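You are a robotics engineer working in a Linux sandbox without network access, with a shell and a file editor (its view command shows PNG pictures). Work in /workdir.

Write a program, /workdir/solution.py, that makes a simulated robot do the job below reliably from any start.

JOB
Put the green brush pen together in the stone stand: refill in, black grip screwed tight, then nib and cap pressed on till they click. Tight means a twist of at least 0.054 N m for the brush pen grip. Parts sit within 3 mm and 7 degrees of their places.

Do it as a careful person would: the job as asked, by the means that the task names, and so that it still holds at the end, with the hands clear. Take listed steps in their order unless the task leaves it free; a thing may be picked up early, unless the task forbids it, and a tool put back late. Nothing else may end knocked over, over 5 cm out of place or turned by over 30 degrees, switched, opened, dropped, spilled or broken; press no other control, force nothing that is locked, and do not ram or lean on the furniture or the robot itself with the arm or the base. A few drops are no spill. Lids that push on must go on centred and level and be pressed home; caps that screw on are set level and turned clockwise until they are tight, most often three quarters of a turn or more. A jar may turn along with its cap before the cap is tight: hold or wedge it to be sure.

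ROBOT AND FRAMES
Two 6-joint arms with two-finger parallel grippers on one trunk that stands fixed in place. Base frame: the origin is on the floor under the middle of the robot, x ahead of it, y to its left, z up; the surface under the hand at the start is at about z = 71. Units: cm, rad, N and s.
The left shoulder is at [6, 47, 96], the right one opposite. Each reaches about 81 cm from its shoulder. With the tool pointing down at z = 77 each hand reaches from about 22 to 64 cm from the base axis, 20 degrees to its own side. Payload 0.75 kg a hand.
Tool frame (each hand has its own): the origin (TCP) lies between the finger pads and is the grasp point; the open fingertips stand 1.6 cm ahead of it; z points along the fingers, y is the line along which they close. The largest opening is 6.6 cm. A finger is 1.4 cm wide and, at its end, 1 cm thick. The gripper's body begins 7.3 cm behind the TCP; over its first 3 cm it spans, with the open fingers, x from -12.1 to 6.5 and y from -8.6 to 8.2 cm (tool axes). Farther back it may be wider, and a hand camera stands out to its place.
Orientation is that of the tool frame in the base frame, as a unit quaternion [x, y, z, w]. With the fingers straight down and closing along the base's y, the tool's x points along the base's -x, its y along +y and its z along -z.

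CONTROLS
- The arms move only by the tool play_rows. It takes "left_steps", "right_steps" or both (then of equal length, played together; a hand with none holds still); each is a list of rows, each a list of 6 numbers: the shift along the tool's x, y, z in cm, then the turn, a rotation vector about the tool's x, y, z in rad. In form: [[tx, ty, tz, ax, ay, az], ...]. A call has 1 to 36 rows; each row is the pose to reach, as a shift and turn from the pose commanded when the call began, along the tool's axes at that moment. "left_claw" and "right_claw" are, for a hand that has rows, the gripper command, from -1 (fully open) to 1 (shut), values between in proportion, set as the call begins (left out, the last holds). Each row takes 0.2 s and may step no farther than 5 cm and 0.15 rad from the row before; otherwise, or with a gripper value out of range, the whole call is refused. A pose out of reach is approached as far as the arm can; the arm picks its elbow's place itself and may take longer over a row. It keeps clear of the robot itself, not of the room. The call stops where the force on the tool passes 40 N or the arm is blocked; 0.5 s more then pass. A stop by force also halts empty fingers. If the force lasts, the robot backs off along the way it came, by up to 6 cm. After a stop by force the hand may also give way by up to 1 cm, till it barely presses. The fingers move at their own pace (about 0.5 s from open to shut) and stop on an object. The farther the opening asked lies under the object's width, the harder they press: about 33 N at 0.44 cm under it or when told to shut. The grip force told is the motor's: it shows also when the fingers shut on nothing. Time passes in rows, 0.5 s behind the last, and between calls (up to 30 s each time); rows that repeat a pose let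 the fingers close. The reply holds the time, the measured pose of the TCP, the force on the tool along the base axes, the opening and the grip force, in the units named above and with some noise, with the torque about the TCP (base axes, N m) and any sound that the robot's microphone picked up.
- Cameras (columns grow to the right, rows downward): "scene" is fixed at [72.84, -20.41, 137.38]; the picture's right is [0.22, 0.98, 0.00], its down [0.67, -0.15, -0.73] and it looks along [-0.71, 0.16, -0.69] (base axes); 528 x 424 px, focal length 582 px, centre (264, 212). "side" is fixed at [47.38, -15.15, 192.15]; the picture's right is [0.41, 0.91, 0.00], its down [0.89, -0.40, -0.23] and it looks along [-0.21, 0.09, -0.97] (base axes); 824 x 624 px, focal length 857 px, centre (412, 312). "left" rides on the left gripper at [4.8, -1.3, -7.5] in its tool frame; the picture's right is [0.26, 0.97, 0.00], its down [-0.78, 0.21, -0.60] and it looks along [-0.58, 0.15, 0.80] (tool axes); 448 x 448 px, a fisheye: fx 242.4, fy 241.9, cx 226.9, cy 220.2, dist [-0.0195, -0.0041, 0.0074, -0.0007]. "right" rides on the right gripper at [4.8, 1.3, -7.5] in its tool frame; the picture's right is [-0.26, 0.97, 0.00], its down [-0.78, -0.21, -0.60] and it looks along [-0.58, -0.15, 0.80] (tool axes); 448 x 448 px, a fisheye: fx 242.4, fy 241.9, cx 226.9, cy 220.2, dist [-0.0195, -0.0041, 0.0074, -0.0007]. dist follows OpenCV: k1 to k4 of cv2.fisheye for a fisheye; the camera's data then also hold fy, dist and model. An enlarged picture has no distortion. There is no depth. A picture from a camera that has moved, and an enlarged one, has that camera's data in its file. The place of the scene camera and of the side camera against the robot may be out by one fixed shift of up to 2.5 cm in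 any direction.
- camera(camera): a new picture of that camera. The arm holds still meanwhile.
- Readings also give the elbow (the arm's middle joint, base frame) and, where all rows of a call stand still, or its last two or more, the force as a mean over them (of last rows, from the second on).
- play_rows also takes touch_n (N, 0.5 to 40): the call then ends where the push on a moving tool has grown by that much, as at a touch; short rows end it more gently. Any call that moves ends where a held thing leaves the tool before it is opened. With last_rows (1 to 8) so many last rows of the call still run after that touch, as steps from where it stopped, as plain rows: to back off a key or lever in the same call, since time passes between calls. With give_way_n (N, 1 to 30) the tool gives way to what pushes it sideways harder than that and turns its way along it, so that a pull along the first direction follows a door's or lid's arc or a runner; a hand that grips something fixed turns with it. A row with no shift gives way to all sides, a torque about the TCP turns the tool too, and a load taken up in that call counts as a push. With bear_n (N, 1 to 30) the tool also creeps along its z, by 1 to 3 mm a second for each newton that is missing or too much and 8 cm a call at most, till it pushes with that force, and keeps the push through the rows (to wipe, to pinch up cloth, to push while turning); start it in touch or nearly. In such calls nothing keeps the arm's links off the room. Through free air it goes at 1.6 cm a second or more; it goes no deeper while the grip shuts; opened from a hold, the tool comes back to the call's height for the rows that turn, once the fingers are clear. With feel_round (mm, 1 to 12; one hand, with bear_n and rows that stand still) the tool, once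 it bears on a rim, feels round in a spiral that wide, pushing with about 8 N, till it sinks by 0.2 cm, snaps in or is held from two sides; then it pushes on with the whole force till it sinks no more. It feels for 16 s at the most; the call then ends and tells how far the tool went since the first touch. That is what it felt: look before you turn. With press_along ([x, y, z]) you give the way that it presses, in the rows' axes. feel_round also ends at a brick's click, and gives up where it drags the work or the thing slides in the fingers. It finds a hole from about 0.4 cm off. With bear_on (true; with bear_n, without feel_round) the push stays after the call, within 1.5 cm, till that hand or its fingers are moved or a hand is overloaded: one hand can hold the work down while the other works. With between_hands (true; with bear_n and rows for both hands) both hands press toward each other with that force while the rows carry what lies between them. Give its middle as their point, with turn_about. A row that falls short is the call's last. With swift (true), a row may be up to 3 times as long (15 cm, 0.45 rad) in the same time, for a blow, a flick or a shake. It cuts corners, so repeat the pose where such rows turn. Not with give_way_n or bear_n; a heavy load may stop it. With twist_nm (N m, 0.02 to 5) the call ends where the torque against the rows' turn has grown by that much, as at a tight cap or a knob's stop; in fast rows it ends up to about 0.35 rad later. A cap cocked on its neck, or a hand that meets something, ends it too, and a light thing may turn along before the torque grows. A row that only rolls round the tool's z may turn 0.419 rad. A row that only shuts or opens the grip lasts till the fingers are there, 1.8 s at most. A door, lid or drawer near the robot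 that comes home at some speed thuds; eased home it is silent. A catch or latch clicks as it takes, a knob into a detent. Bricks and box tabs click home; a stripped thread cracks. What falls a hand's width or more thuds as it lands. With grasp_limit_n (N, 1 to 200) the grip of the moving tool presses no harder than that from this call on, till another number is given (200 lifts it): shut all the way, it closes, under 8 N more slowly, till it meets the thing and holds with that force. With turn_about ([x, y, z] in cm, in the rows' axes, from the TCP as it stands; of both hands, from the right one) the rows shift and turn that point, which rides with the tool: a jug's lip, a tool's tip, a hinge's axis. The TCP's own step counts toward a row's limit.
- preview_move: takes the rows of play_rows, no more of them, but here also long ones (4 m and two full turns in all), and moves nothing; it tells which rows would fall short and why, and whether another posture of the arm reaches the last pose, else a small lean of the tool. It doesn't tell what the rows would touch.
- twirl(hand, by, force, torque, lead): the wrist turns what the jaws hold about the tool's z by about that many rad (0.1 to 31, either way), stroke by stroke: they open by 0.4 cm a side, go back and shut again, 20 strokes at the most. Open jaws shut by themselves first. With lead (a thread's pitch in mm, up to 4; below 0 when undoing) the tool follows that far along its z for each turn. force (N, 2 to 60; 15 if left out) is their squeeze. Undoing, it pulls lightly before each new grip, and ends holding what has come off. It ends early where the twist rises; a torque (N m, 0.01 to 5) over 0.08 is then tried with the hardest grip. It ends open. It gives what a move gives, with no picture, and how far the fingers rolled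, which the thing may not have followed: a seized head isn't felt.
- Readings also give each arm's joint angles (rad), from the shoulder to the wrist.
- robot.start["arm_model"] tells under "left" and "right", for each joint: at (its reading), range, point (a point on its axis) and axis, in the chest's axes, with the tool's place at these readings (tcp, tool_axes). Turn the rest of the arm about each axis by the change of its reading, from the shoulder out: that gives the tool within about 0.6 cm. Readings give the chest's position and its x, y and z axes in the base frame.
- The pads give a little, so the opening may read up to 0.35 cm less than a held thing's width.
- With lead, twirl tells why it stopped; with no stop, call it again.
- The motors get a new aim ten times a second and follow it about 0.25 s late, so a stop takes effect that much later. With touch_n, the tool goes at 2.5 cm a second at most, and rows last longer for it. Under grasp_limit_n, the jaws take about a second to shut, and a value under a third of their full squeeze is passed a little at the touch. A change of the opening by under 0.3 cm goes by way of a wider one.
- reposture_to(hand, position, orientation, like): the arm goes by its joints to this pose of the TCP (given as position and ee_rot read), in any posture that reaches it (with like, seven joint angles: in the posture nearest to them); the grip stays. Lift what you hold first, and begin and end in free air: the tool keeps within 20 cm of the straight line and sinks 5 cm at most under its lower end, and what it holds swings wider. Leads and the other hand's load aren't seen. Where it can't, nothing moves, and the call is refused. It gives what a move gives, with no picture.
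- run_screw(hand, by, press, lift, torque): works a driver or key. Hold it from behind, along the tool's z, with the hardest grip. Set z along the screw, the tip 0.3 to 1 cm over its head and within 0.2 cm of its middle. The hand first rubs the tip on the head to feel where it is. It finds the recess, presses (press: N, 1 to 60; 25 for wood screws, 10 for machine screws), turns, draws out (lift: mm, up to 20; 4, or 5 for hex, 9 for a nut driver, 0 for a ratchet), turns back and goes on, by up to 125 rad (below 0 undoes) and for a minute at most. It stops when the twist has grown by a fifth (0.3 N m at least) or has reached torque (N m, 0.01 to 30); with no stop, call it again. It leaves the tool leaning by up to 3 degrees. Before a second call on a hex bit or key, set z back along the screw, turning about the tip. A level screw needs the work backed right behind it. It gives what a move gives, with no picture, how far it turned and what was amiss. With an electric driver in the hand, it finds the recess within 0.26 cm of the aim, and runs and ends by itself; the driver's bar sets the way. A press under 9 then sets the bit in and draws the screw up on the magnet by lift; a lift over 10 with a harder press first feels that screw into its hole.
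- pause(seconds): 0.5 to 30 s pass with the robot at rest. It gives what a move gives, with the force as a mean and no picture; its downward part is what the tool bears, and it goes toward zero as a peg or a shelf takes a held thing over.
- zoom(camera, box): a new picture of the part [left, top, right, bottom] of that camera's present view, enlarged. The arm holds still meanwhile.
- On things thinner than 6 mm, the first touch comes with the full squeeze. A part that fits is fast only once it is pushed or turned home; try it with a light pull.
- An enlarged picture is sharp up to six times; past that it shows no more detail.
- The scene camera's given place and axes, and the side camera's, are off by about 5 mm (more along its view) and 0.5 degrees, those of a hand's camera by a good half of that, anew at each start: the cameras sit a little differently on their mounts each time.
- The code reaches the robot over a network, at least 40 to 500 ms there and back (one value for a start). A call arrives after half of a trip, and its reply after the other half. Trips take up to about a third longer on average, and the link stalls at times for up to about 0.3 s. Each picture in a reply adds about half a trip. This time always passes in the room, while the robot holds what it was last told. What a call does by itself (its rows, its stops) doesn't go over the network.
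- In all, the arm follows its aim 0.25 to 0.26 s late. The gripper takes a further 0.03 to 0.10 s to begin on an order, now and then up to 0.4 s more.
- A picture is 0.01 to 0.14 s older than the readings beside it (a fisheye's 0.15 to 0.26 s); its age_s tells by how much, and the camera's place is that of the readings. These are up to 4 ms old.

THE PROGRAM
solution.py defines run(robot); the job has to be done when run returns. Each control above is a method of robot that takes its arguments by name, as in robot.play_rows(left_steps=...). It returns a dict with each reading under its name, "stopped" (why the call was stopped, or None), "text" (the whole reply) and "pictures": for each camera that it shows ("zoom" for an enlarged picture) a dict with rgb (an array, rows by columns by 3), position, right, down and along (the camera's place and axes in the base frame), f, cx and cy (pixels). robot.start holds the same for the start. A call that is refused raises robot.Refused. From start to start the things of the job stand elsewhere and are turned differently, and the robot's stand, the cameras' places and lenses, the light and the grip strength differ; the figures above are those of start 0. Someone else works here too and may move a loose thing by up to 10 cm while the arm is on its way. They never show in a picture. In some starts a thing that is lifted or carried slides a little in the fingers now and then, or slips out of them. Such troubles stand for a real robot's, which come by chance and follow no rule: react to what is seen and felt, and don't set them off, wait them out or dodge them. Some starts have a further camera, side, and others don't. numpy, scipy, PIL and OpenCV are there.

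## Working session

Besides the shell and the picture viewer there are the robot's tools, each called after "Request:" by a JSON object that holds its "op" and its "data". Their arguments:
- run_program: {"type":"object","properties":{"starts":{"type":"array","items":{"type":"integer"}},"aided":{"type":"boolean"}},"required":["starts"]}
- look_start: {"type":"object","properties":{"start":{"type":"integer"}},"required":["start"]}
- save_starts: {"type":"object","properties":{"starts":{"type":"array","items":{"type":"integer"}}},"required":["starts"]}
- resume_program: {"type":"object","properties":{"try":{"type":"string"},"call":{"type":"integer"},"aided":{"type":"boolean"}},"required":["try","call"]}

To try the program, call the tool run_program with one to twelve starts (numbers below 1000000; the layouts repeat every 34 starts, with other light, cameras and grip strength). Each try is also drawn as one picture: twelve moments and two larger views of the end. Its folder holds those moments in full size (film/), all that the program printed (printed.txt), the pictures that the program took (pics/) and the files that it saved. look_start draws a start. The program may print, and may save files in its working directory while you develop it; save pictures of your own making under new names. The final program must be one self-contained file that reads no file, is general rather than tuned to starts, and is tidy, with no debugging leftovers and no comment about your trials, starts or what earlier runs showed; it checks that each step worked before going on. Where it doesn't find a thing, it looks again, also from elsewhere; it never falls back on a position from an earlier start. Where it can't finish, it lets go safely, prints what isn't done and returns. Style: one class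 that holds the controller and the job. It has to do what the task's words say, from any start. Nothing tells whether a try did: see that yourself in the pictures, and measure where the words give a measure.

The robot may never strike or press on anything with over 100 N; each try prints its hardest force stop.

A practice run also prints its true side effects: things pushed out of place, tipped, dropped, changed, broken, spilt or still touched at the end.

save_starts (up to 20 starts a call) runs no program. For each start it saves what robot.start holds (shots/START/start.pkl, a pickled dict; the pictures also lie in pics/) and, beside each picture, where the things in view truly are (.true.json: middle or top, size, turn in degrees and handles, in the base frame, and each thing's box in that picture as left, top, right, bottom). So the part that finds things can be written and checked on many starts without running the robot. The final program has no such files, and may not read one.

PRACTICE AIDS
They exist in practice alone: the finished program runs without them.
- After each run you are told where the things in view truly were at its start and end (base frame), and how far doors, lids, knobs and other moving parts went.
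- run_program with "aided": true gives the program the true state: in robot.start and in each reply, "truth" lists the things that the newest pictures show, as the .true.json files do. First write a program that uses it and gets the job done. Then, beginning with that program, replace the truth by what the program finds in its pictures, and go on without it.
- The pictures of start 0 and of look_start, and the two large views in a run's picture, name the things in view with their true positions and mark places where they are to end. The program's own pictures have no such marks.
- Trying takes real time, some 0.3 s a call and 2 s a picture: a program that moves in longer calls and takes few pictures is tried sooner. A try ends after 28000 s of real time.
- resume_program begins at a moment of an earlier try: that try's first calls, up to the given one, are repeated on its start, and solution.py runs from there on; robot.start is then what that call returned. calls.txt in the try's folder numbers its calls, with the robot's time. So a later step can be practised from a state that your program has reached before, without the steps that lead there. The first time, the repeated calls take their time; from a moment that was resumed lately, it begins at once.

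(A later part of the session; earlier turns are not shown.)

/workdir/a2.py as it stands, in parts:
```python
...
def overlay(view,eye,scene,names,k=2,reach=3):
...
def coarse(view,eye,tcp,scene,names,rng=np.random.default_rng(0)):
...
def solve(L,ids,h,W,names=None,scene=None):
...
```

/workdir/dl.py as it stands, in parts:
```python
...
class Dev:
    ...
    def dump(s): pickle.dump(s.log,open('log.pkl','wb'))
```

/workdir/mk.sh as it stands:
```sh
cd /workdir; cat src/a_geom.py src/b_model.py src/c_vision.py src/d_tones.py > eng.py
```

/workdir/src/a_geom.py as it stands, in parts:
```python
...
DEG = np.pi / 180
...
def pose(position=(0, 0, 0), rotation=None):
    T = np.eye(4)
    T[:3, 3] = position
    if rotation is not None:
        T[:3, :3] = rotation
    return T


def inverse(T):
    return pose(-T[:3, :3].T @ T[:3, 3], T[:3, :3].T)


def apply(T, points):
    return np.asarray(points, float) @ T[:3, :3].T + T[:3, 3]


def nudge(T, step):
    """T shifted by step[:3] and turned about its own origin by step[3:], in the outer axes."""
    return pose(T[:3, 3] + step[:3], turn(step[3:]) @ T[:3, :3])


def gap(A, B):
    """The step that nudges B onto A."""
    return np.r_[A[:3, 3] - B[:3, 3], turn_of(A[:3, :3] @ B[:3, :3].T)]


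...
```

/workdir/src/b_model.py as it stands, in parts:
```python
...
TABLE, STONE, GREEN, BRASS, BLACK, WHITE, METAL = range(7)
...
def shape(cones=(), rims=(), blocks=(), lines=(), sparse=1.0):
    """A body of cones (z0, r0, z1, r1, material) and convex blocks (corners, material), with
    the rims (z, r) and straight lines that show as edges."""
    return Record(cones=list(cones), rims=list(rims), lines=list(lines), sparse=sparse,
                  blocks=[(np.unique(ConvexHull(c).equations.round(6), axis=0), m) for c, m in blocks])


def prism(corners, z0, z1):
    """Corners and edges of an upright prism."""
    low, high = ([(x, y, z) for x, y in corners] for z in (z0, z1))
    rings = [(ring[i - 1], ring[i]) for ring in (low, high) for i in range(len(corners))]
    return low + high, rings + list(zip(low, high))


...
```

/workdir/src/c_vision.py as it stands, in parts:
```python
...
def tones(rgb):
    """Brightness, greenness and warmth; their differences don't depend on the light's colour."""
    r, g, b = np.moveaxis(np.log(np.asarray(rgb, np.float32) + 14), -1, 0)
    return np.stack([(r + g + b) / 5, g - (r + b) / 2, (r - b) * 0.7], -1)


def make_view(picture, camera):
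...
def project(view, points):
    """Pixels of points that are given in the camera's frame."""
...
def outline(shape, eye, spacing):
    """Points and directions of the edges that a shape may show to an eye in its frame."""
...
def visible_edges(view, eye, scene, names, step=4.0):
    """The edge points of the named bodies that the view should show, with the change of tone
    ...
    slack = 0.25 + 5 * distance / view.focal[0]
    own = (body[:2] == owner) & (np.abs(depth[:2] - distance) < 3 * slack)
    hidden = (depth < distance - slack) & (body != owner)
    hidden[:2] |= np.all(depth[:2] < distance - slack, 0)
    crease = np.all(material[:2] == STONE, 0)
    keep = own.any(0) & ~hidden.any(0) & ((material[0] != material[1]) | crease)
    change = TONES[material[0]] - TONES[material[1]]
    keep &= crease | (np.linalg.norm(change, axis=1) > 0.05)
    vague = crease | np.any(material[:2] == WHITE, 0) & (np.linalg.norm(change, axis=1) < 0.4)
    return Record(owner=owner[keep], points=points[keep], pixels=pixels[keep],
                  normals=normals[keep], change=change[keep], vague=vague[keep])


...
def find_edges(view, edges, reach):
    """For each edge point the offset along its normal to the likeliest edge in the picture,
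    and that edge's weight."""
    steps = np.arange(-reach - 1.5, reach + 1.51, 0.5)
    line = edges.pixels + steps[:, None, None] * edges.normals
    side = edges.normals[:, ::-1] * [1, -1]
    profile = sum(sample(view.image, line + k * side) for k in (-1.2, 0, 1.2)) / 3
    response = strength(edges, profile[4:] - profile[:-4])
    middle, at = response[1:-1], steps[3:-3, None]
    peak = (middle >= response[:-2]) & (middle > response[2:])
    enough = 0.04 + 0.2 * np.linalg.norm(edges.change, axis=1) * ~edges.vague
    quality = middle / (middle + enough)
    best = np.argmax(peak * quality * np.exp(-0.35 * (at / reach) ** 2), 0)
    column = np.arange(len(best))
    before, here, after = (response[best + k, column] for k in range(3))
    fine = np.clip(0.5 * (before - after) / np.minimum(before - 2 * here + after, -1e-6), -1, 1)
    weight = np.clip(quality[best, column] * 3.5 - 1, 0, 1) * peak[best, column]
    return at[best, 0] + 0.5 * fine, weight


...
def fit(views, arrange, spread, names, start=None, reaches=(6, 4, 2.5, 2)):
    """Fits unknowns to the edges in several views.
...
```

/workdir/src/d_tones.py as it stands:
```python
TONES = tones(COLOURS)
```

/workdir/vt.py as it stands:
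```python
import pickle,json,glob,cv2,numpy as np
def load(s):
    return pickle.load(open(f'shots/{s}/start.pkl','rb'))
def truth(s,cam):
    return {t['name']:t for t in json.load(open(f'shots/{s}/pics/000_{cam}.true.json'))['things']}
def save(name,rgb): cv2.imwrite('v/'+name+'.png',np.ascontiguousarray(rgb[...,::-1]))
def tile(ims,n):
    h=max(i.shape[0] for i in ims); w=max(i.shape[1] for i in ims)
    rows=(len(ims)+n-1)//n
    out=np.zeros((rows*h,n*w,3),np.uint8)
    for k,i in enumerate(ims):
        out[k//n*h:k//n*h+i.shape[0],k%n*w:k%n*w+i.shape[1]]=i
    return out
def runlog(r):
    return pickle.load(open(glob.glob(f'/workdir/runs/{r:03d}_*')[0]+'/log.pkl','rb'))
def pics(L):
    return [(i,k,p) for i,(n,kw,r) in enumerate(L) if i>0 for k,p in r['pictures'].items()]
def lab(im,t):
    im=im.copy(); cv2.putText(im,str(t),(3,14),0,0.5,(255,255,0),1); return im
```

View /workdir/v/a.png

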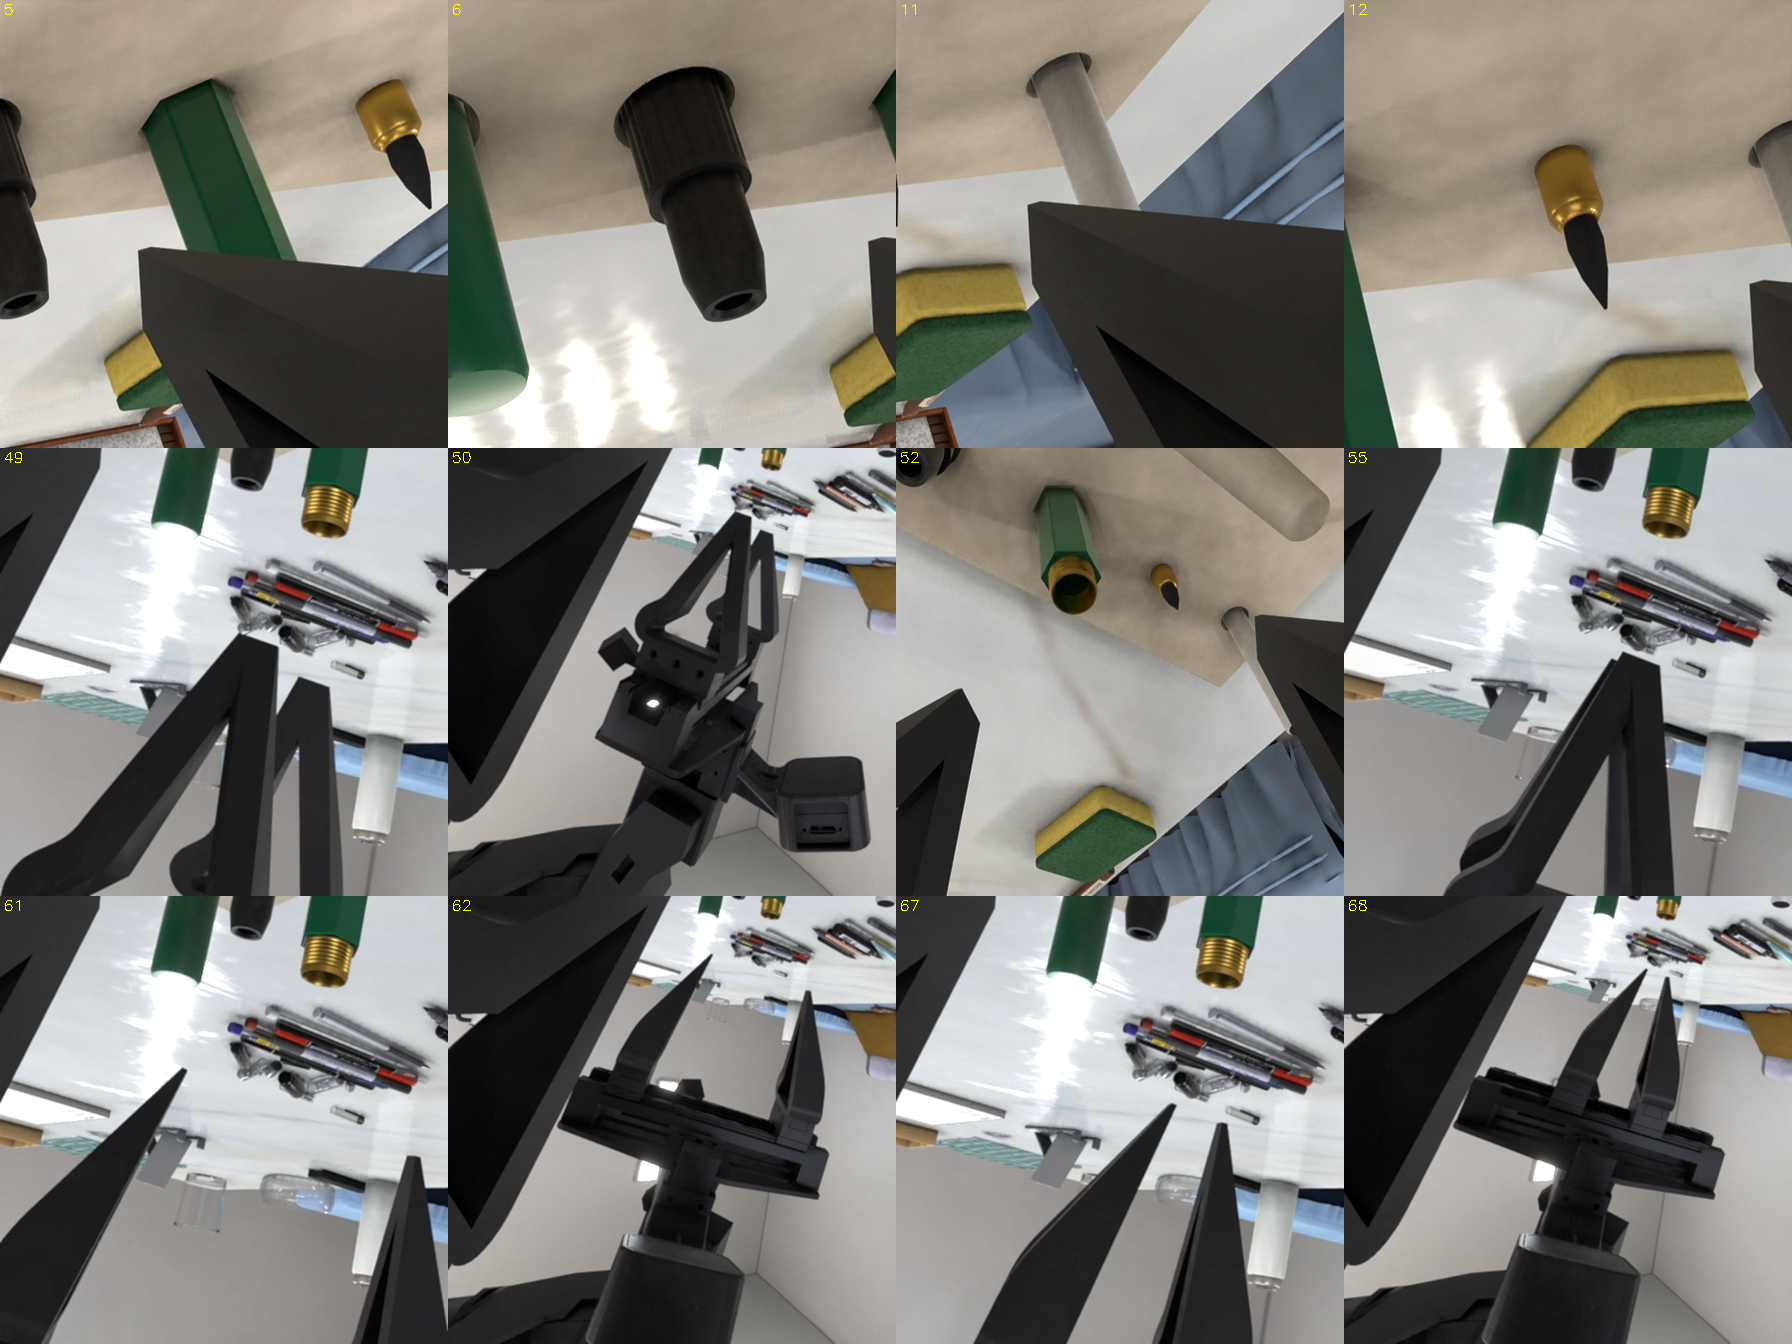

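```bash
cd /workdir; python3 - <<'E'
s=open('src/c_vision.py').read()
s=s.replace('''    return np.stack([(r + g + b) / 5, g - (r + b) / 2, (r - b) * 0.7], -1)''','''    return np.stack([(r + g + b) / 3, (g - (r + b) / 2) * 0.8, (r - b) * 0.7], -1)''')
open('src/c_vision.py','w').write(s)
E
sh mk.sh
cat > pm.py <<'E'
from vt import *; from eng import *
from scipy.spatial import cKDTree
from a2 import overlay,coarse
np.set_printoptions(precision=2,suppress=True,linewidth=170)
P0=dict(sx0=-7.6,sx1=3.6,gx=-5.0,gy=8.8,gr=1.2,hexr=.92,hexz=8.2,thr=.68,thz=9.2,thi=.57,
 rr=.5,rz=10,rb=.42,g1r=.85,g1z=2.05,g2r=.68,g2z=3.6,g3r=.53,g3z=4.5,
 n1r=.5,n1z=2.5,n2r=.38,n2z=2.72,n3z=2.9,n4r=.31,n5r=.33,n5z=3.35,n6r=.22,n6z=3.95,n7z=4.5,cr=.92,cz=5.6,
 ry=9.6,ny=5,gyy=-5,cy=-9.6,
 tz=1.6,txa=-.5,txb=.5,tt=.12,bxa=-1.2,bxb=3.0,bi=.5,bo=2.1,ti=0.)
ZB=-3.5
def finger(p,s):
    top=[(x,s*y,p['tz']) for x,y in((p['txa'],p['ti']),(p['txb'],p['ti']),(p['txb'],p['tt']),(p['txa'],p['tt']))]
    base=[(x,s*y,ZB) for x,y in((p['bxa'],p['bi']),(p['bxb'],p['bi']),(p['bxb'],p['bo']),(p['bxa'],p['bo']))]
    lines=[(top[i-1],top[i]) for i in range(4)]+[(a,np.array(a)*.3+np.array(b)*.7) for a,b in zip(top,base)]
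    rear=[(x,s*y,-7.3) for x in(-1.6,3.2) for y in (.6,2.2)]+[(4.2,s*y,-5) for y in(.6,2.2)]
    return shape(blocks=[(top+base,METAL),(base+rear,METAL)],lines=lines)
def shapes(p):
    c,l=prism([(p['sx0'],-12),(p['sx1'],-12),(p['sx1'],12),(p['sx0'],12)],-4.6,0)
    a=np.linspace(0,np.pi,7)
    g=[(p['gx']+p['gr']*np.cos(t),p['gy']+p['gr']*np.sin(t),0) for t in a]+[(p['gx']-p['gr']*np.cos(t),-p['gy']-p['gr']*np.sin(t),0) for t in a]
    hc,hl=prism([(p['hexr']*np.cos(a),p['hexr']*np.sin(a)) for a in np.arange(6)*np.pi/3],0,p['hexz'])
    return dict(stand=shape(blocks=[(c,STONE)],lines=l[4:]+[(g[i-1],g[i]) for i in range(14)],sparse=1.5),
     barrel=shape([(p['hexz'],p['thr'],p['thz'],p['thr'],BRASS)],[(p['hexz'],p['thr']),(p['thz'],p['thr'])],[(hc,GREEN)],hl[6:]),
     refill=shape([(0,p['rr'],p['rz']-.01,p['rr'],WHITE),(p['rz']-.01,p['rb'],p['rz'],p['rb'],BLACK)],[(0,p['rr']),(p['rz'],p['rb'])]),
     grip=shape([(0,p['g1r'],p['g1z'],p['g1r'],BLACK),(p['g1z'],p['g2r'],p['g2z'],p['g2r'],BLACK),(p['g2z'],p['g2r'],p['g3z'],p['g3r'],BLACK)],[(0,p['g1r']),(p['g1z'],p['g1r']),(p['g3z'],p['g3r'])]),
     nib=shape([(0,.25,1.5,.25,BLACK),(1.5,p['n1r'],p['n1z'],p['n1r'],BRASS),(p['n1z'],p['n1r'],p['n2z'],p['n2r'],BRASS),(p['n2z'],p['n2r'],p['n3z'],p['n2r'],BRASS),
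        (p['n3z'],p['n4r'],p['n5z'],p['n5r'],BLACK),(p['n5z'],p['n5r'],p['n6z'],p['n6r'],BLACK),(p['n6z'],p['n6r'],p['n7z'],.02,BLACK)],[(1.5,p['n1r']),(p['n1z'],p['n1r']),(p['n3z'],p['n4r'])]),
     cap=shape([(0,p['cr'],p['cz'],p['cr'],GREEN)],[(0,p['cr']),(p['cz'],p['cr'])]),
     fa=finger(p,1),fb=finger(p,-1))
def homes(p): return dict(stand=(0,0,0),barrel=(0,0,-2.8),refill=(0,p['ry'],-2.4),nib=(0,p['ny'],-1.5),grip=(0,p['gyy'],-.7),cap=(0,p['cy'],-1))
PARTS=list(homes(P0))
def rpose(r,h): return pose(r[h+'_position'],Rotation.from_quat(r[h+'_ee_rot']).as_matrix())
def mount(st,h): return inverse(rpose(st,h))@make_view(st['pictures'][h],h).given
class G: pass
def group(L,ids,h,W):
    g=G(); g.h=h; g.ids=ids; g.W=W
    g.views=[make_view(list(L[i][2]['pictures'].values())[0],h) for i in ids]
    g.r=[x[2] for x in L[:ids[0]+1] if h+'_position' in x[2]][-1]
    g.M=mount(L[0][2],h); g.eye=g.views[0].given; g.tool0=g.eye@inverse(g.M); g.w=g.r[h+'_gripper_width']
    return g
def scene_of(g,p,S,eye,moff=np.zeros(6)):
    sc={n:(S[n],g.W@pose(v)) for n,v in homes(p).items()}
    T=eye@inverse(nudge(g.M,moff))
    sc['fa']=(S['fa'],T@pose([0,g.w/2,0])); sc['fb']=(S['fb'],T@pose([0,-g.w/2,0]))
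    return sc
def locate(g,p,S,crs=True,verbose=True):
    tcp=g.tool0[:3,3]; eye0=g.views[0].given
    def arr(x):
        e=nudge(pose(tcp),x)@pose(-tcp)@eye0
        return {g.h:e},scene_of(g,p,S,e)
    if crs:
        g.x=coarse(g.views[0],eye0,tcp,arr(np.zeros(6))[1],PARTS)[0]
        g.x=fit(g.views[:1],arr,[1,1,1,.1,.1,.1],PARTS,start=g.x).x
    f=fit(g.views,arr,[1,1,1,.1,.1,.1],PARTS,start=g.x,reaches=(3,2.5,2,2)); g.x=f.x
    g.eye=arr(f.x)[0][g.h]
    if verbose: print(g.h,g.ids[0],f.x[:3],f.x[3:]/DEG,round(f.score,2),'sd',f.spread[:3],f.spread[3:]/DEG,np.array(g.r[g.h+'_joint angles'])[[0,1,3,4,5,6]])
def world(sc,e):
    X=np.zeros((len(e.owner),3))
    for n,(s,T) in enumerate(sc.values()): X[e.owner==n]=apply(T,e.points[e.owner==n])
    return X
def rows(view,eye,build,p,keys,names,reach):
    """residual, weight, d/d eye(6), d/d keys"""
    sc=build(p); e=visible_edges(view,eye,sc,names)
    if not len(e.owner): return None
    at,w=find_edges(view,e,reach); X=world(sc,e)
    px=lambda E,X:np.sum((project(view,apply(inverse(E),X))-e.pixels)*e.normals,1)
    Je=np.array([px(nudge(eye,1e-4*r),X)/1e-4 for r in np.eye(6)]).T
    def cloud(s):
        out=[]
        for n,(sh,T) in s.items():
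            T0=sc[n][1]; loc=inverse(eye)@T0
            sp=max(4.0*sh.sparse*np.linalg.norm(loc[:3,3])/view.focal[0],.03)
            out.append(apply(T,outline(sh,inverse(loc)[:3,3],sp)[0]))
        return np.vstack(out)
    Jk=[]
    for k in keys:
        C=cloud(build({**p,k:p[k]+1e-5})); d,i=cKDTree(C).query(X)
        Jk.append(px(eye,np.where((d<2e-4)[:,None],C[i],X))/1e-5)
    return -at,w,Je,np.array(Jk).T
_c={}
def shapes_c(p):
    k=tuple(p[q] for q in P0)
    if k not in _c: _c[k]=shapes(p)
    return _c[k]
if __name__=='__main__':
    p=dict(P0); S=shapes(p)
    L=runlog(5); W=pose([44,-7,75.6])
    Gs=[group(L,i,h,W) for i,h in (([3],'right'),([5,6,7,8,9,10],'right'),([12,13,14,15,16,17],'right'),([20],'left'))]
    L=runlog(6); W=pose([39,-2,75.6])
    Gs+=[group(L,i,h,W) for i,h in (([4,5,6,7],'right'),([10,11,12,13],'right'),([43,44,45,46],'left'),([51,52],'right'),([57,58],'right'),([63,64],'right'))]
    for g in Gs: locate(g,p,S)
    keys=[k for k in P0 if k not in 'tz txa txb tt bxa bxb bi bo ti'.split()]
    for it in range(5):
        n=len(keys); N=np.zeros((n+6*len(Gs),)*2); b=np.zeros(len(N))
        for gi,g in enumerate(Gs):
            for v in g.views:
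                o=rows(v,g.eye,lambda q:scene_of(g,q,shapes_c(q),g.eye),p,keys,PARTS,4 if it<3 else 3)
                if o is None: continue
                r,w,Je,Jk=o; J=np.zeros((len(r),len(N))); J[:,:n]=Jk; J[:,n+6*gi:n+6*gi+6]=Je
                w=w/(1+(r/(2.5 if it<3 else 1.2))**2)**2
                N+=J.T@(J*w[:,None]); b+=J.T@(w*r)
        N[:n,:n]+=np.eye(n)/.1**2; b[:n]+=np.array([p[k]-P0[k] for k in keys])/.1**2
        d=-np.linalg.solve(N+1e-6*np.eye(len(N)),b)
        for k,x in zip(keys,d): p[k]+=x
        for gi,g in enumerate(Gs): g.eye=nudge(g.eye,d[n+6*gi:n+6*gi+6])
    sd=np.sqrt(np.diag(np.linalg.inv(N)))
    print({k:(round(float(p[k]),3),round(float(s),3)) for k,s in zip(keys,sd)})
    pickle.dump(p,open('p1.pkl','wb'))
    S=shapes(p)
    save('a',tile([overlay(Gs[a].views[b],Gs[a].eye,scene_of(Gs[a],p,S,Gs[a].eye),PARTS)[100:800,100:800] for a,b in ((1,3),(4,2),(5,2),(2,1),(6,0),(7,1))],3))
E
time python3 pm.py
```

```text
right 3 [ 0.3  -0.54  0.21] [-2.13  2.14  0.99] 0.66 sd [0.26 0.14 0.12] [0.49 0.88 0.29] [ 0.83  0.38  1.52 -0.09  0.99  0.36]
right 5 [ 0.59 -0.96 -0.07] [-2.7   0.53 -0.51] 0.69 sd [0.01 0.01 0.01] [0.04 0.08 0.05] [ 0.99  0.42  1.78 -0.79  0.64  1.41]
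right 12 [ 0.48 -0.63  0.32] [-0.72  3.5   1.62] 0.29 sd [0.02 0.04 0.03] [0.12 0.08 0.03] [ 0.73  0.82  0.68 -0.    1.64  0.2 ]
left 20 [0.67 0.39 0.14] [ 0.24 -2.21 -1.81] 0.9 sd [0.16 0.11 0.19] [0.34 0.52 0.26] [ 0.76  0.09  2.23  1.41  0.27 -1.67]
right 4 [-0.18 -0.98 -0.14] [ 2.64  3.4  -3.68] 0.62 sd [0.02 0.01 0.03] [0.05 0.15 0.06] [ 1.09  0.37  2.13 -1.56  0.42  2.08]
right 10 [-0.18 -0.74 -0.11] [ 2.73  3.62 -3.17] 0.77 sd [0.02 0.01 0.02] [0.05 0.12 0.08] [ 1.19  0.57  1.73 -1.13  0.54  1.68]
left 43 [-0.69 -0.54 -0.4 ] [ 1.39  0.05 -2.82] 0.67 sd [0.02 0.01 0.03] [0.06 0.08 0.04] [ 0.91  0.09  2.26  0.67  0.11 -0.74]
right 51 [-0.34  0.05  0.56] [ 4.24  2.83 -2.13] 0.49 sd [0.03 0.03 0.04] [0.18 0.2  0.11] [ 0.94  0.68  1.18 -0.01  1.1   0.08]
right 57 [-0.31  0.12  0.59] [ 3.98  2.93 -2.19] 0.44 sd [0.06 0.04 0.05] [0.26 0.34 0.15] [ 0.94  0.68  1.18 -0.01  1.1   0.42]
right 63 [-0.33  0.12 -0.08] [ 5.22  2.54 -2.07] 0.49 sd [0.03 0.03 0.07] [0.2  0.16 0.09] [ 0.94  0.69  1.18 -0.01  1.1  -1.15]
{'sx0': (-7.623, 0.005), 'sx1': (3.566, 0.005), 'gx': (-5.0, 0.002), 'gy': (8.857, 0.006), 'gr': (1.028, 0.001), 'hexr': (0.902, 0.001), 'hexz': (8.231, 0.005), 'thr': (0.694, 0.002), 'thz': (9.156, 0.008), 'thi': (0.57, 0.1), 'rr': (0.506, 0.001), 'rz': (10.037, 0.011), 'rb': (0.399, 0.006), 'g1r': (0.892, 0.002), 'g1z': (2.086, 0.014), 'g2r': (0.684, 0.002), 'g2z': (3.783, 0.023), 'g3r': (0.536, 0.003), 'g3z': (4.522, 0.006), 'n1r': (0.477, 0.002), 'n1z': (2.555, 0.011), 'n2r': (0.35, 0.013), 'n2z': (2.844, 0.036), 'n3z': (2.829, 0.006), 'n4r': (0.291, 0.003), 'n5r': (0.318, 0.004), 'n5z': (3.249, 0.028), 'n6r': (0.22, 0.01), 'n6z': (3.856, 0.042), 'n7z': (4.528, 0.016), 'cr': (0.929, 0.001), 'cz': (5.555, 0.007), 'ry': (9.606, 0.004), 'ny': (5.0, 0.002), 'gyy': (-5.011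, 0.002), 'cy': (-9.61, 0.003)}
real	1m21.051s
user	1m37.002s
sys	0m1.306s
```

View /workdir/v/a.png

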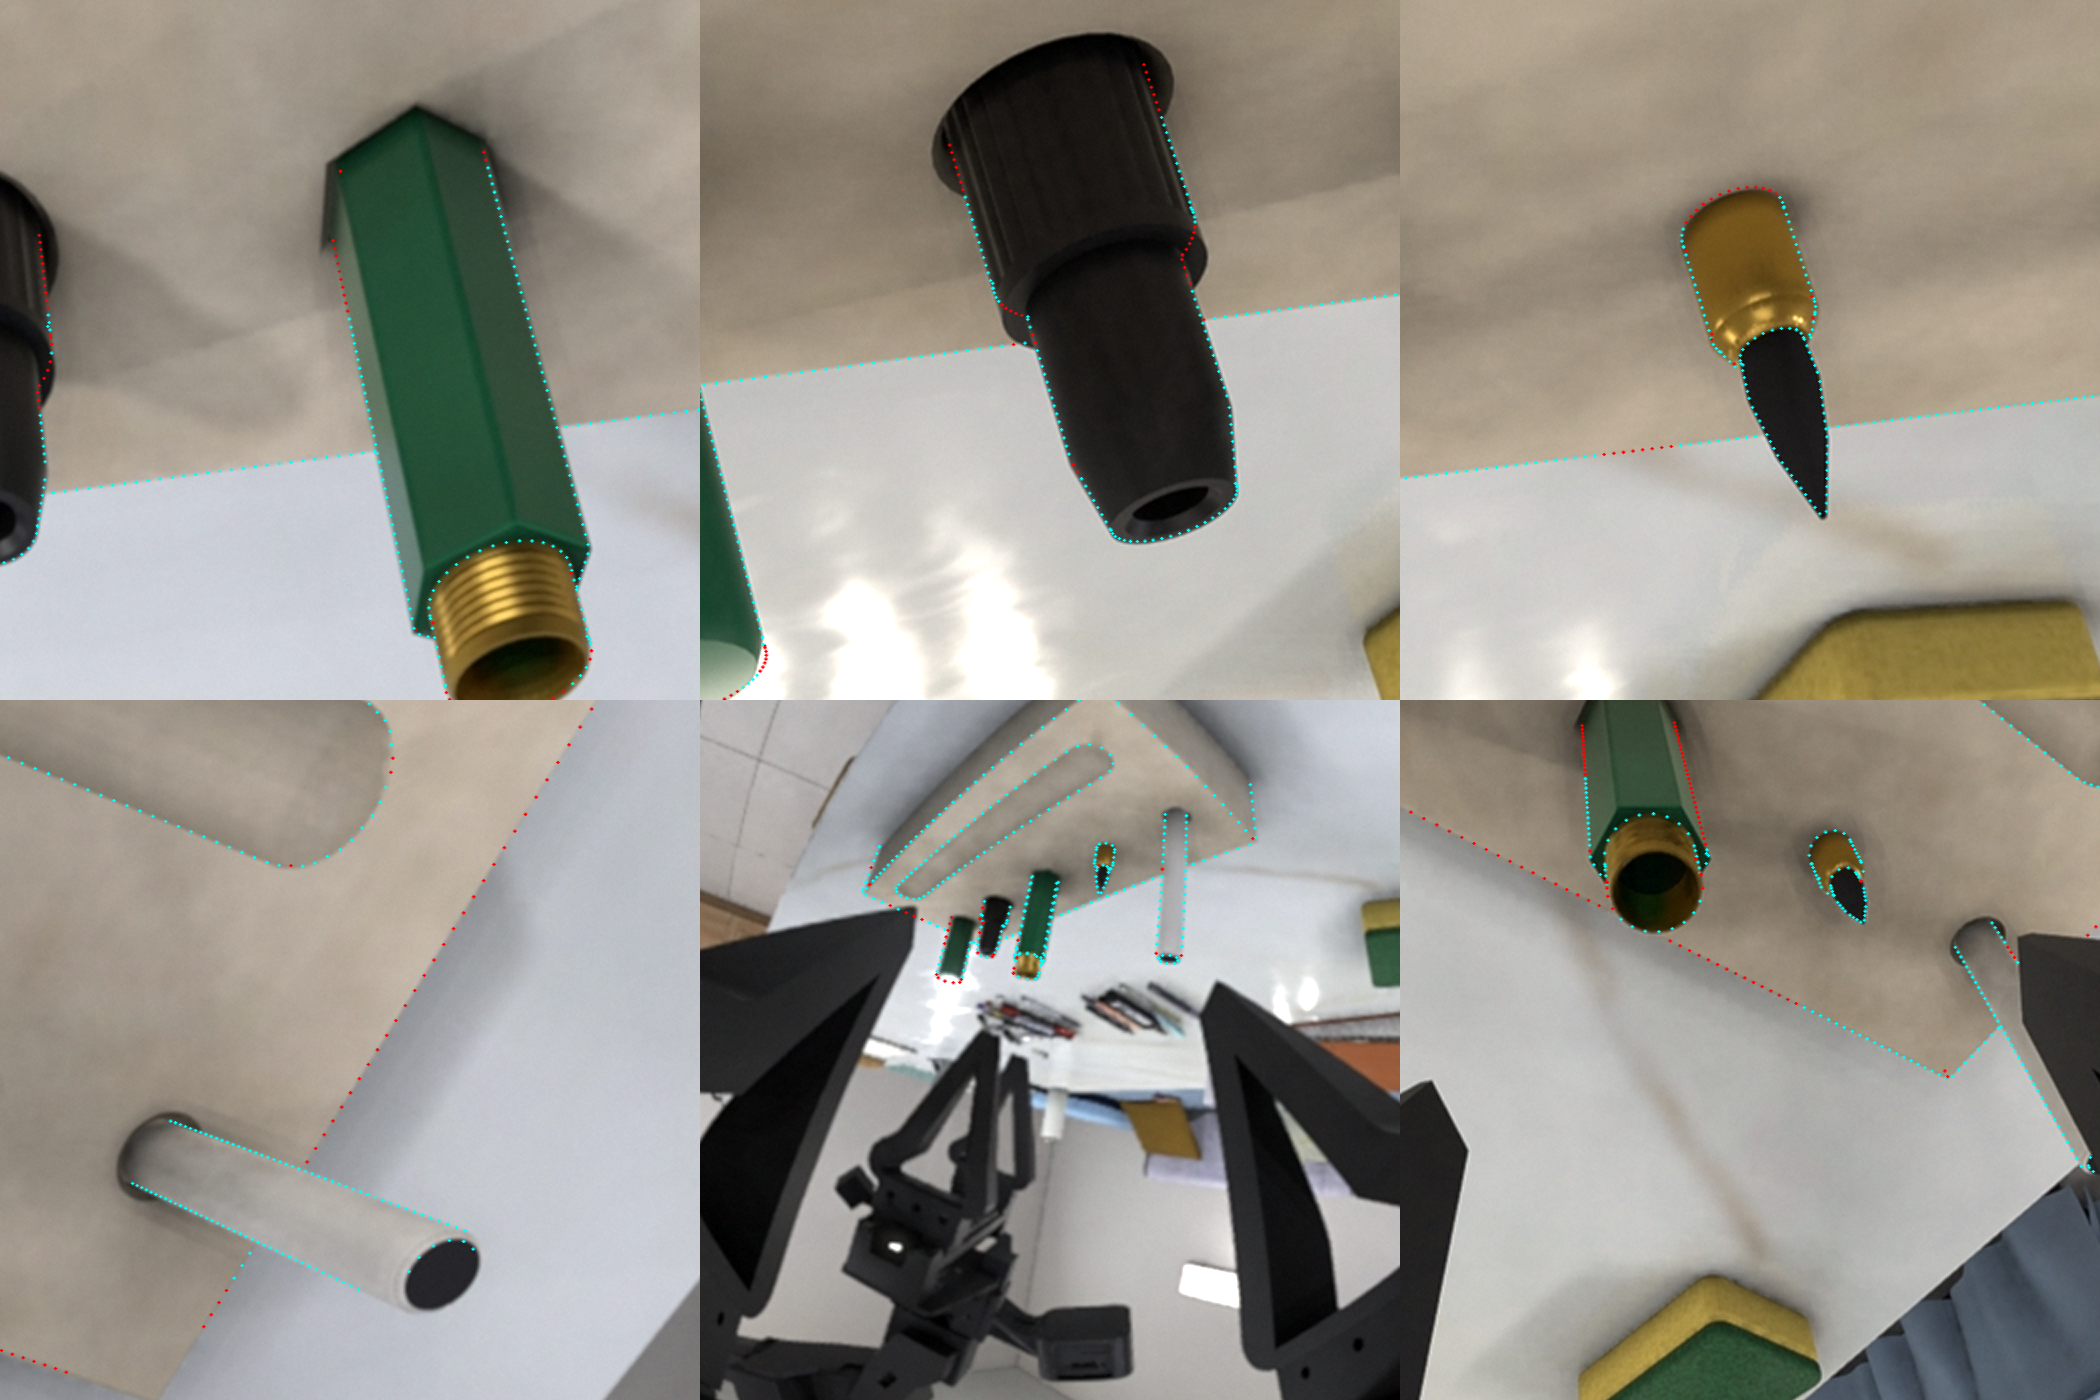

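```bash
cd /workdir; python3 - <<'E'
s=open('src/c_vision.py').read()
s=s.replace('''    vague = crease | np.any(material[:2] == WHITE, 0) & (np.linalg.norm(change, axis=1) < 0.4)
''','''    change[:, 0] -= np.clip(change[:, 0], -0.35, 0.35)          # shade can undo a small step
    vague = crease | np.any(material[:2] == WHITE, 0) & (np.linalg.norm(change, axis=1) < 0.4)
''')
s=s.replace("enough = 0.04 + 0.2 *","enough = 0.03 + 0.2 *")
open('src/c_vision.py','w').write(s)
s=open('pm.py').read()
s=s.replace("g1r=.85,g1z=2.05","g1r=.88,g1z=2.4").replace("gr=1.2","gr=1.03").replace("g2z=3.6","g2z=3.8").replace("n2z=2.72,n3z=2.9","n2z=2.7,n3z=2.85")
s=s[:s.index("    save('a',tile([overlay")]+"    pickle.dump(Gs,open('g1.pkl','wb'))\n"
open('pm.py','w').write(s)
E
sh mk.sh; python3 pm.py | tail -11
cat > pf.py <<'E'
from pm import *
p=pickle.load(open('p1.pkl','rb')); S=shapes(p)
FK='tz txa txb tt bxa bxb bi bo ti'.split(); F=['fa','fb']
items=[]  # (mount index, view, function(moff,p)->(eye,scene))
mounts=[]
def own(view,M,w):
    def f(m,q):
        Sq=shapes_c(q)
        return nudge(M,m),{'fa':(Sq['fa'],pose([0,w/2,0])),'fb':(Sq['fb'],pose([0,-w/2,0]))}
    return f
for s in range(24):
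    st=load(s)
    for h in ('left','right'):
        mounts.append(np.zeros(6)); items.append((len(mounts)-1,make_view(st['pictures'][h],h),own(None,mount(st,h),st[h+'_gripper_width'])))
L=runlog(6); W=pose([39,-2,75.6]); mounts.append(np.zeros(6)); k=len(mounts)-1
for o,r in (([48,49,50],[51,52]),([54,55,56],[57,58]),([60,61,62],[63,64]),([66,67,68],[69,70]),([72,73,74],[75,76])):
    go=group(L,o,'left',W); gr=group(L,r,'right',W); locate(go,p,S); locate(gr,p,S)
    for v in gr.views: items.append((k,v,own(None,gr.M,gr.w)))
    def f(m,q,go=go,gr=gr):
        Sq=shapes_c(q); T=gr.eye@inverse(nudge(gr.M,m))
        return inverse(T)@go.eye,{'fa':(Sq['fa'],pose([0,gr.w/2,0])),'fb':(Sq['fb'],pose([0,-gr.w/2,0]))}
    mounts.append(np.zeros(6))
    items.append(((k,len(mounts)-1),go.views[1],f))
def ev(mi,f,q):
    if isinstance(mi,tuple):
        e,sc=f(mounts[mi[0]],q); return pose()@nudge(pose(),mounts[mi[1]])@e,sc
    return f(mounts[mi],q)
for it,reach in enumerate((14,12,10,8,6,4,3,3,2)):
    n=len(FK); N=np.zeros((n+6*len(mounts),)*2); b=np.zeros(len(N)); tot=[]
    for mi,v,f in items:
        eye,sc=ev(mi,f,p); rr=round(reach*max(1,v.focal[0]/400))
        o=rows(v,eye,lambda q:ev(mi,f,q)[1],p,FK,F,rr)
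        if o is None: continue
        r,w,Je,Jk=o; J=np.zeros((len(r),len(N))); J[:,:n]=Jk
        for m in (mi if isinstance(mi,tuple) else (mi,)):
            A=np.zeros((6,6))
            for j in range(6):
                mounts[m][j]+=1e-5; A[:,j]=gap(ev(mi,f,p)[0],eye)/1e-5; mounts[m][j]-=1e-5
            J[:,n+6*m:n+6*m+6]=Je@A
        w=w/(1+(r/(rr*.5))**2)**2/4; tot.append(np.mean(np.abs(r)<1))
        N+=J.T@(J*w[:,None]); b+=J.T@(w*r)
    N[:n,:n]+=np.eye(n)/.5**2; b[:n]+=np.array([p[q]-P0[q] for q in FK])/.5**2
    for m in range(len(mounts)):
        sd=np.array([.2,.2,.2,.005,.005,.005]) if m<=k else np.array([.05,.05,.05,.005,.005,.005])
        i=slice(n+6*m,n+6*m+6); N[i,i]+=np.diag(sd**-2); b[i]+=mounts[m]/sd**2
    d=-np.linalg.solve(N,b)
    for q,x in zip(FK,d): p[q]+=x
    for m in range(len(mounts)): mounts[m]+=d[n+6*m:n+6*m+6]
    print(it,round(np.mean(tot),2),{q:round(float(p[q]),3) for q in FK})
Mo=np.array(mounts); Mo[:,3:]/=DEG
print(Mo[:k:2].mean(0),Mo[1:k:2].mean(0),Mo[:k].std(0)); print(Mo[k:])
pickle.dump(p,open('p2.pkl','wb'))
ims=[]
for j in (0,49,50,56,59,61):
    mi,v,f=items[j]; eye,sc=ev(mi,f,p); ims.append(cv2.resize(overlay(v,eye,sc,F),(600,600),interpolation=cv2.INTER_AREA))
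save('a',tile(ims,3))
E
time python3 pf.py
```

```text
right 3 [ 0.17 -0.62  0.12] [-1.89  1.94  0.97] 0.86 sd [0.21 0.14 0.1 ] [0.44 0.72 0.22] [ 0.83  0.38  1.52 -0.09  0.99  0.36]
right 5 [ 0.57 -0.96 -0.07] [-2.67  0.41 -0.48] 0.8 sd [0.01 0.01 0.01] [0.04 0.07 0.04] [ 0.99  0.42  1.78 -0.79  0.64  1.41]
right 12 [ 0.15 -0.48  0.25] [-1.14  2.19  1.69] 0.67 sd [0.02 0.02 0.02] [0.07 0.05 0.02] [ 0.73  0.82  0.68 -0.    1.64  0.2 ]
left 20 [0.66 0.39 0.16] [ 0.31 -2.25 -1.86] 0.92 sd [0.16 0.11 0.19] [0.35 0.52 0.26] [ 0.76  0.09  2.23  1.41  0.27 -1.67]
right 4 [-0.22 -0.98 -0.23] [ 2.62  2.86 -3.72] 0.75 sd [0.02 0.01 0.02] [0.04 0.11 0.06] [ 1.09  0.37  2.13 -1.56  0.42  2.08]
right 10 [-0.21 -0.74 -0.11] [ 2.73  3.53 -3.21] 0.87 sd [0.01 0.01 0.02] [0.05 0.1  0.07] [ 1.19  0.57  1.73 -1.13  0.54  1.68]
left 43 [-0.75 -0.52 -0.38] [ 1.47 -0.02 -2.75] 0.8 sd [0.02 0.01 0.03] [0.06 0.08 0.04] [ 0.91  0.09  2.26  0.67  0.11 -0.74]
right 51 [-0.35  0.05  0.55] [ 4.24  2.69 -2.12] 0.8 sd [0.03 0.03 0.03] [0.15 0.13 0.08] [ 0.94  0.68  1.18 -0.01  1.1   0.08]
right 57 [-0.37  0.12  0.55] [ 4.16  2.52 -2.16] 0.79 sd [0.04 0.03 0.03] [0.17 0.19 0.09] [ 0.94  0.68  1.18 -0.01  1.1   0.42]
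right 63 [-0.26  0.    0.49] [ 4.09  3.   -2.  ] 0.85 sd [0.03 0.03 0.03] [0.12 0.12 0.07] [ 0.94  0.69  1.18 -0.01  1.1  -1.15]
{'sx0': (-7.619, 0.005), 'sx1': (3.588, 0.003), 'gx': (-5.004, 0.002), 'gy': (8.857, 0.006), 'gr': (1.029, 0.001), 'hexr': (0.902, 0.001), 'hexz': (8.234, 0.005), 'thr': (0.694, 0.002), 'thz': (9.159, 0.008), 'thi': (0.57, 0.1), 'rr': (0.507, 0.001), 'rz': (10.052, 0.01), 'rb': (0.401, 0.006), 'g1r': (0.89, 0.002), 'g1z': (2.421, 0.007), 'g2r': (0.685, 0.002), 'g2z': (3.799, 0.022), 'g3r': (0.534, 0.003), 'g3z': (4.527, 0.006), 'n1r': (0.476, 0.002), 'n1z': (2.555, 0.011), 'n2r': (0.385, 0.009), 'n2z': (2.77, 0.028), 'n3z': (2.834, 0.007), 'n4r': (0.289, 0.003), 'n5r': (0.318, 0.004), 'n5z': (3.249, 0.028), 'n6r': (0.22, 0.01), 'n6z': (3.857, 0.042), 'n7z': (4.532, 0.016), 'cr': (0.929, 0.001), 'cz': (5.574, 0.006), 'ry': (9.614, 0.004), 'ny': (5.004, 0.002), 'gyy': (-5.013, 0.002), 'cy': (-9.613, 0.003)}
left 48 [-0.75 -0.53 -0.32] [ 1.36  0.05 -2.92] 0.89 sd [0.07 0.04 0.08] [0.18 0.29 0.1 ] [ 0.91  0.09  2.27  0.71  0.09 -0.78]
right 51 [-0.35  0.05  0.53] [ 4.25  2.74 -2.13] 0.83 sd [0.03 0.02 0.03] [0.14 0.12 0.08] [ 0.94  0.68  1.18 -0.01  1.1   0.08]
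left 54 [-0.74 -0.52 -0.27] [ 1.41  0.18 -2.89] 0.89 sd [0.07 0.04 0.07] [0.16 0.26 0.1 ] [ 0.92  0.09  2.27  0.72  0.09 -0.78]
right 57 [-0.34  0.1   0.55] [ 4.18  2.66 -2.16] 0.81 sd [0.04 0.03 0.03] [0.16 0.18 0.08] [ 0.94  0.68  1.18 -0.01  1.1   0.42]
left 60 [-0.75 -0.54 -0.25] [ 1.44  0.16 -2.93] 0.89 sd [0.06 0.04 0.07] [0.15 0.25 0.1 ] [ 0.92  0.09  2.27  0.72  0.09 -0.79]
right 63 [-0.25  0.    0.48] [ 4.13  3.05 -2.01] 0.87 sd [0.02 0.03 0.03] [0.12 0.11 0.07] [ 0.94  0.69  1.18 -0.01  1.1  -1.15]
left 66 [-0.75 -0.53 -0.25] [ 1.42  0.17 -2.92] 0.89 sd [0.06 0.04 0.06] [0.15 0.25 0.1 ] [ 0.92  0.09  2.27  0.72  0.09 -0.79]
right 69 [-0.26 -0.03  0.48] [ 4.21  3.02 -2.06] 0.89 sd [0.03 0.02 0.04] [0.09 0.12 0.07] [ 0.94  0.69  1.18 -0.01  1.1  -1.15]
left 72 [-0.74 -0.52 -0.24] [ 1.41  0.21 -2.91] 0.89 sd [0.06 0.04 0.06] [0.14 0.24 0.1 ] [ 0.92  0.09  2.27  0.72  0.09 -0.79]
right 75 [-0.31  0.03  0.48] [ 4.18  3.   -2.03] 0.86 sd [0.08 0.15 0.1 ] [0.94 0.39 0.28] [ 0.94  0.69  1.18 -0.01  1.11 -0.36]
0 0.14 {'tz': 1.419, 'txa': -0.158, 'txb': 0.792, 'tt': 0.099, 'bxa': -1.739, 'bxb': 2.572, 'bi': 0.459, 'bo': 2.313, 'ti': -0.006}
1 0.44 {'tz': 1.47, 'txa': -0.142, 'txb': 0.858, 'tt': 0.07, 'bxa': -1.956, 'bxb': 1.996, 'bi': 0.51, 'bo': 2.344, 'ti': -0.008}
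2 0.67 {'tz': 1.458, 'txa': -0.13, 'txb': 0.859, 'tt': 0.119, 'bxa': -1.972, 'bxb': 1.829, 'bi': 0.505, 'bo': 2.355, 'ti': -0.015}
3 0.9 {'tz': 1.451, 'txa': -0.13, 'txb': 0.85, 'tt': 0.13, 'bxa': -1.968, 'bxb': 1.816, 'bi': 0.5, 'bo': 2.347, 'ti': -0.017}
4 0.92 {'tz': 1.444, 'txa': -0.129, 'txb': 0.849, 'tt': 0.131, 'bxa': -1.955, 'bxb': 1.814, 'bi': 0.493, 'bo': 2.345, 'ti': -0.018}
5 0.94 {'tz': 1.439, 'txa': -0.128, 'txb': 0.849, 'tt': 0.131, 'bxa': -1.94, 'bxb': 1.814, 'bi': 0.485, 'bo': 2.345, 'ti': -0.019}
6 0.95 {'tz': 1.438, 'txa': -0.128, 'txb': 0.848, 'tt': 0.13, 'bxa': -1.932, 'bxb': 1.814, 'bi': 0.48, 'bo': 2.347, 'ti': -0.02}
7 0.95 {'tz': 1.439, 'txa': -0.128, 'txb': 0.848, 'tt': 0.13, 'bxa': -1.93, 'bxb': 1.814, 'bi': 0.48, 'bo': 2.348, 'ti': -0.02}
8 0.95 {'tz': 1.439, 'txa': -0.127, 'txb': 0.849, 'tt': 0.13, 'bxa': -1.928, 'bxb': 1.814, 'bi': 0.479, 'bo': 2.352, 'ti': -0.02}
[-0.02 -0.04 -0.03 -0.    0.01  0.03] [ 0.03 -0.01  0.03 -0.05  0.02  0.12] [0.22 0.16 0.37 0.09 0.06 0.13]
[[ 0.03 -0.04 -0.06 -0.08 -0.18 -0.21]
 [ 0.01 -0.01 -0.02 -0.23 -0.05  0.33]
 [ 0.03 -0.   -0.   -0.11 -0.28 -0.05]
 [ 0.09 -0.05  0.07  0.05  0.05  0.02]
 [ 0.02 -0.    0.03 -0.16 -0.01  0.28]
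 [-0.01  0.02  0.04 -0.01  0.06 -0.03]]
real	0m36.733s
user	0m53.757s
sys	0m1.659s
```

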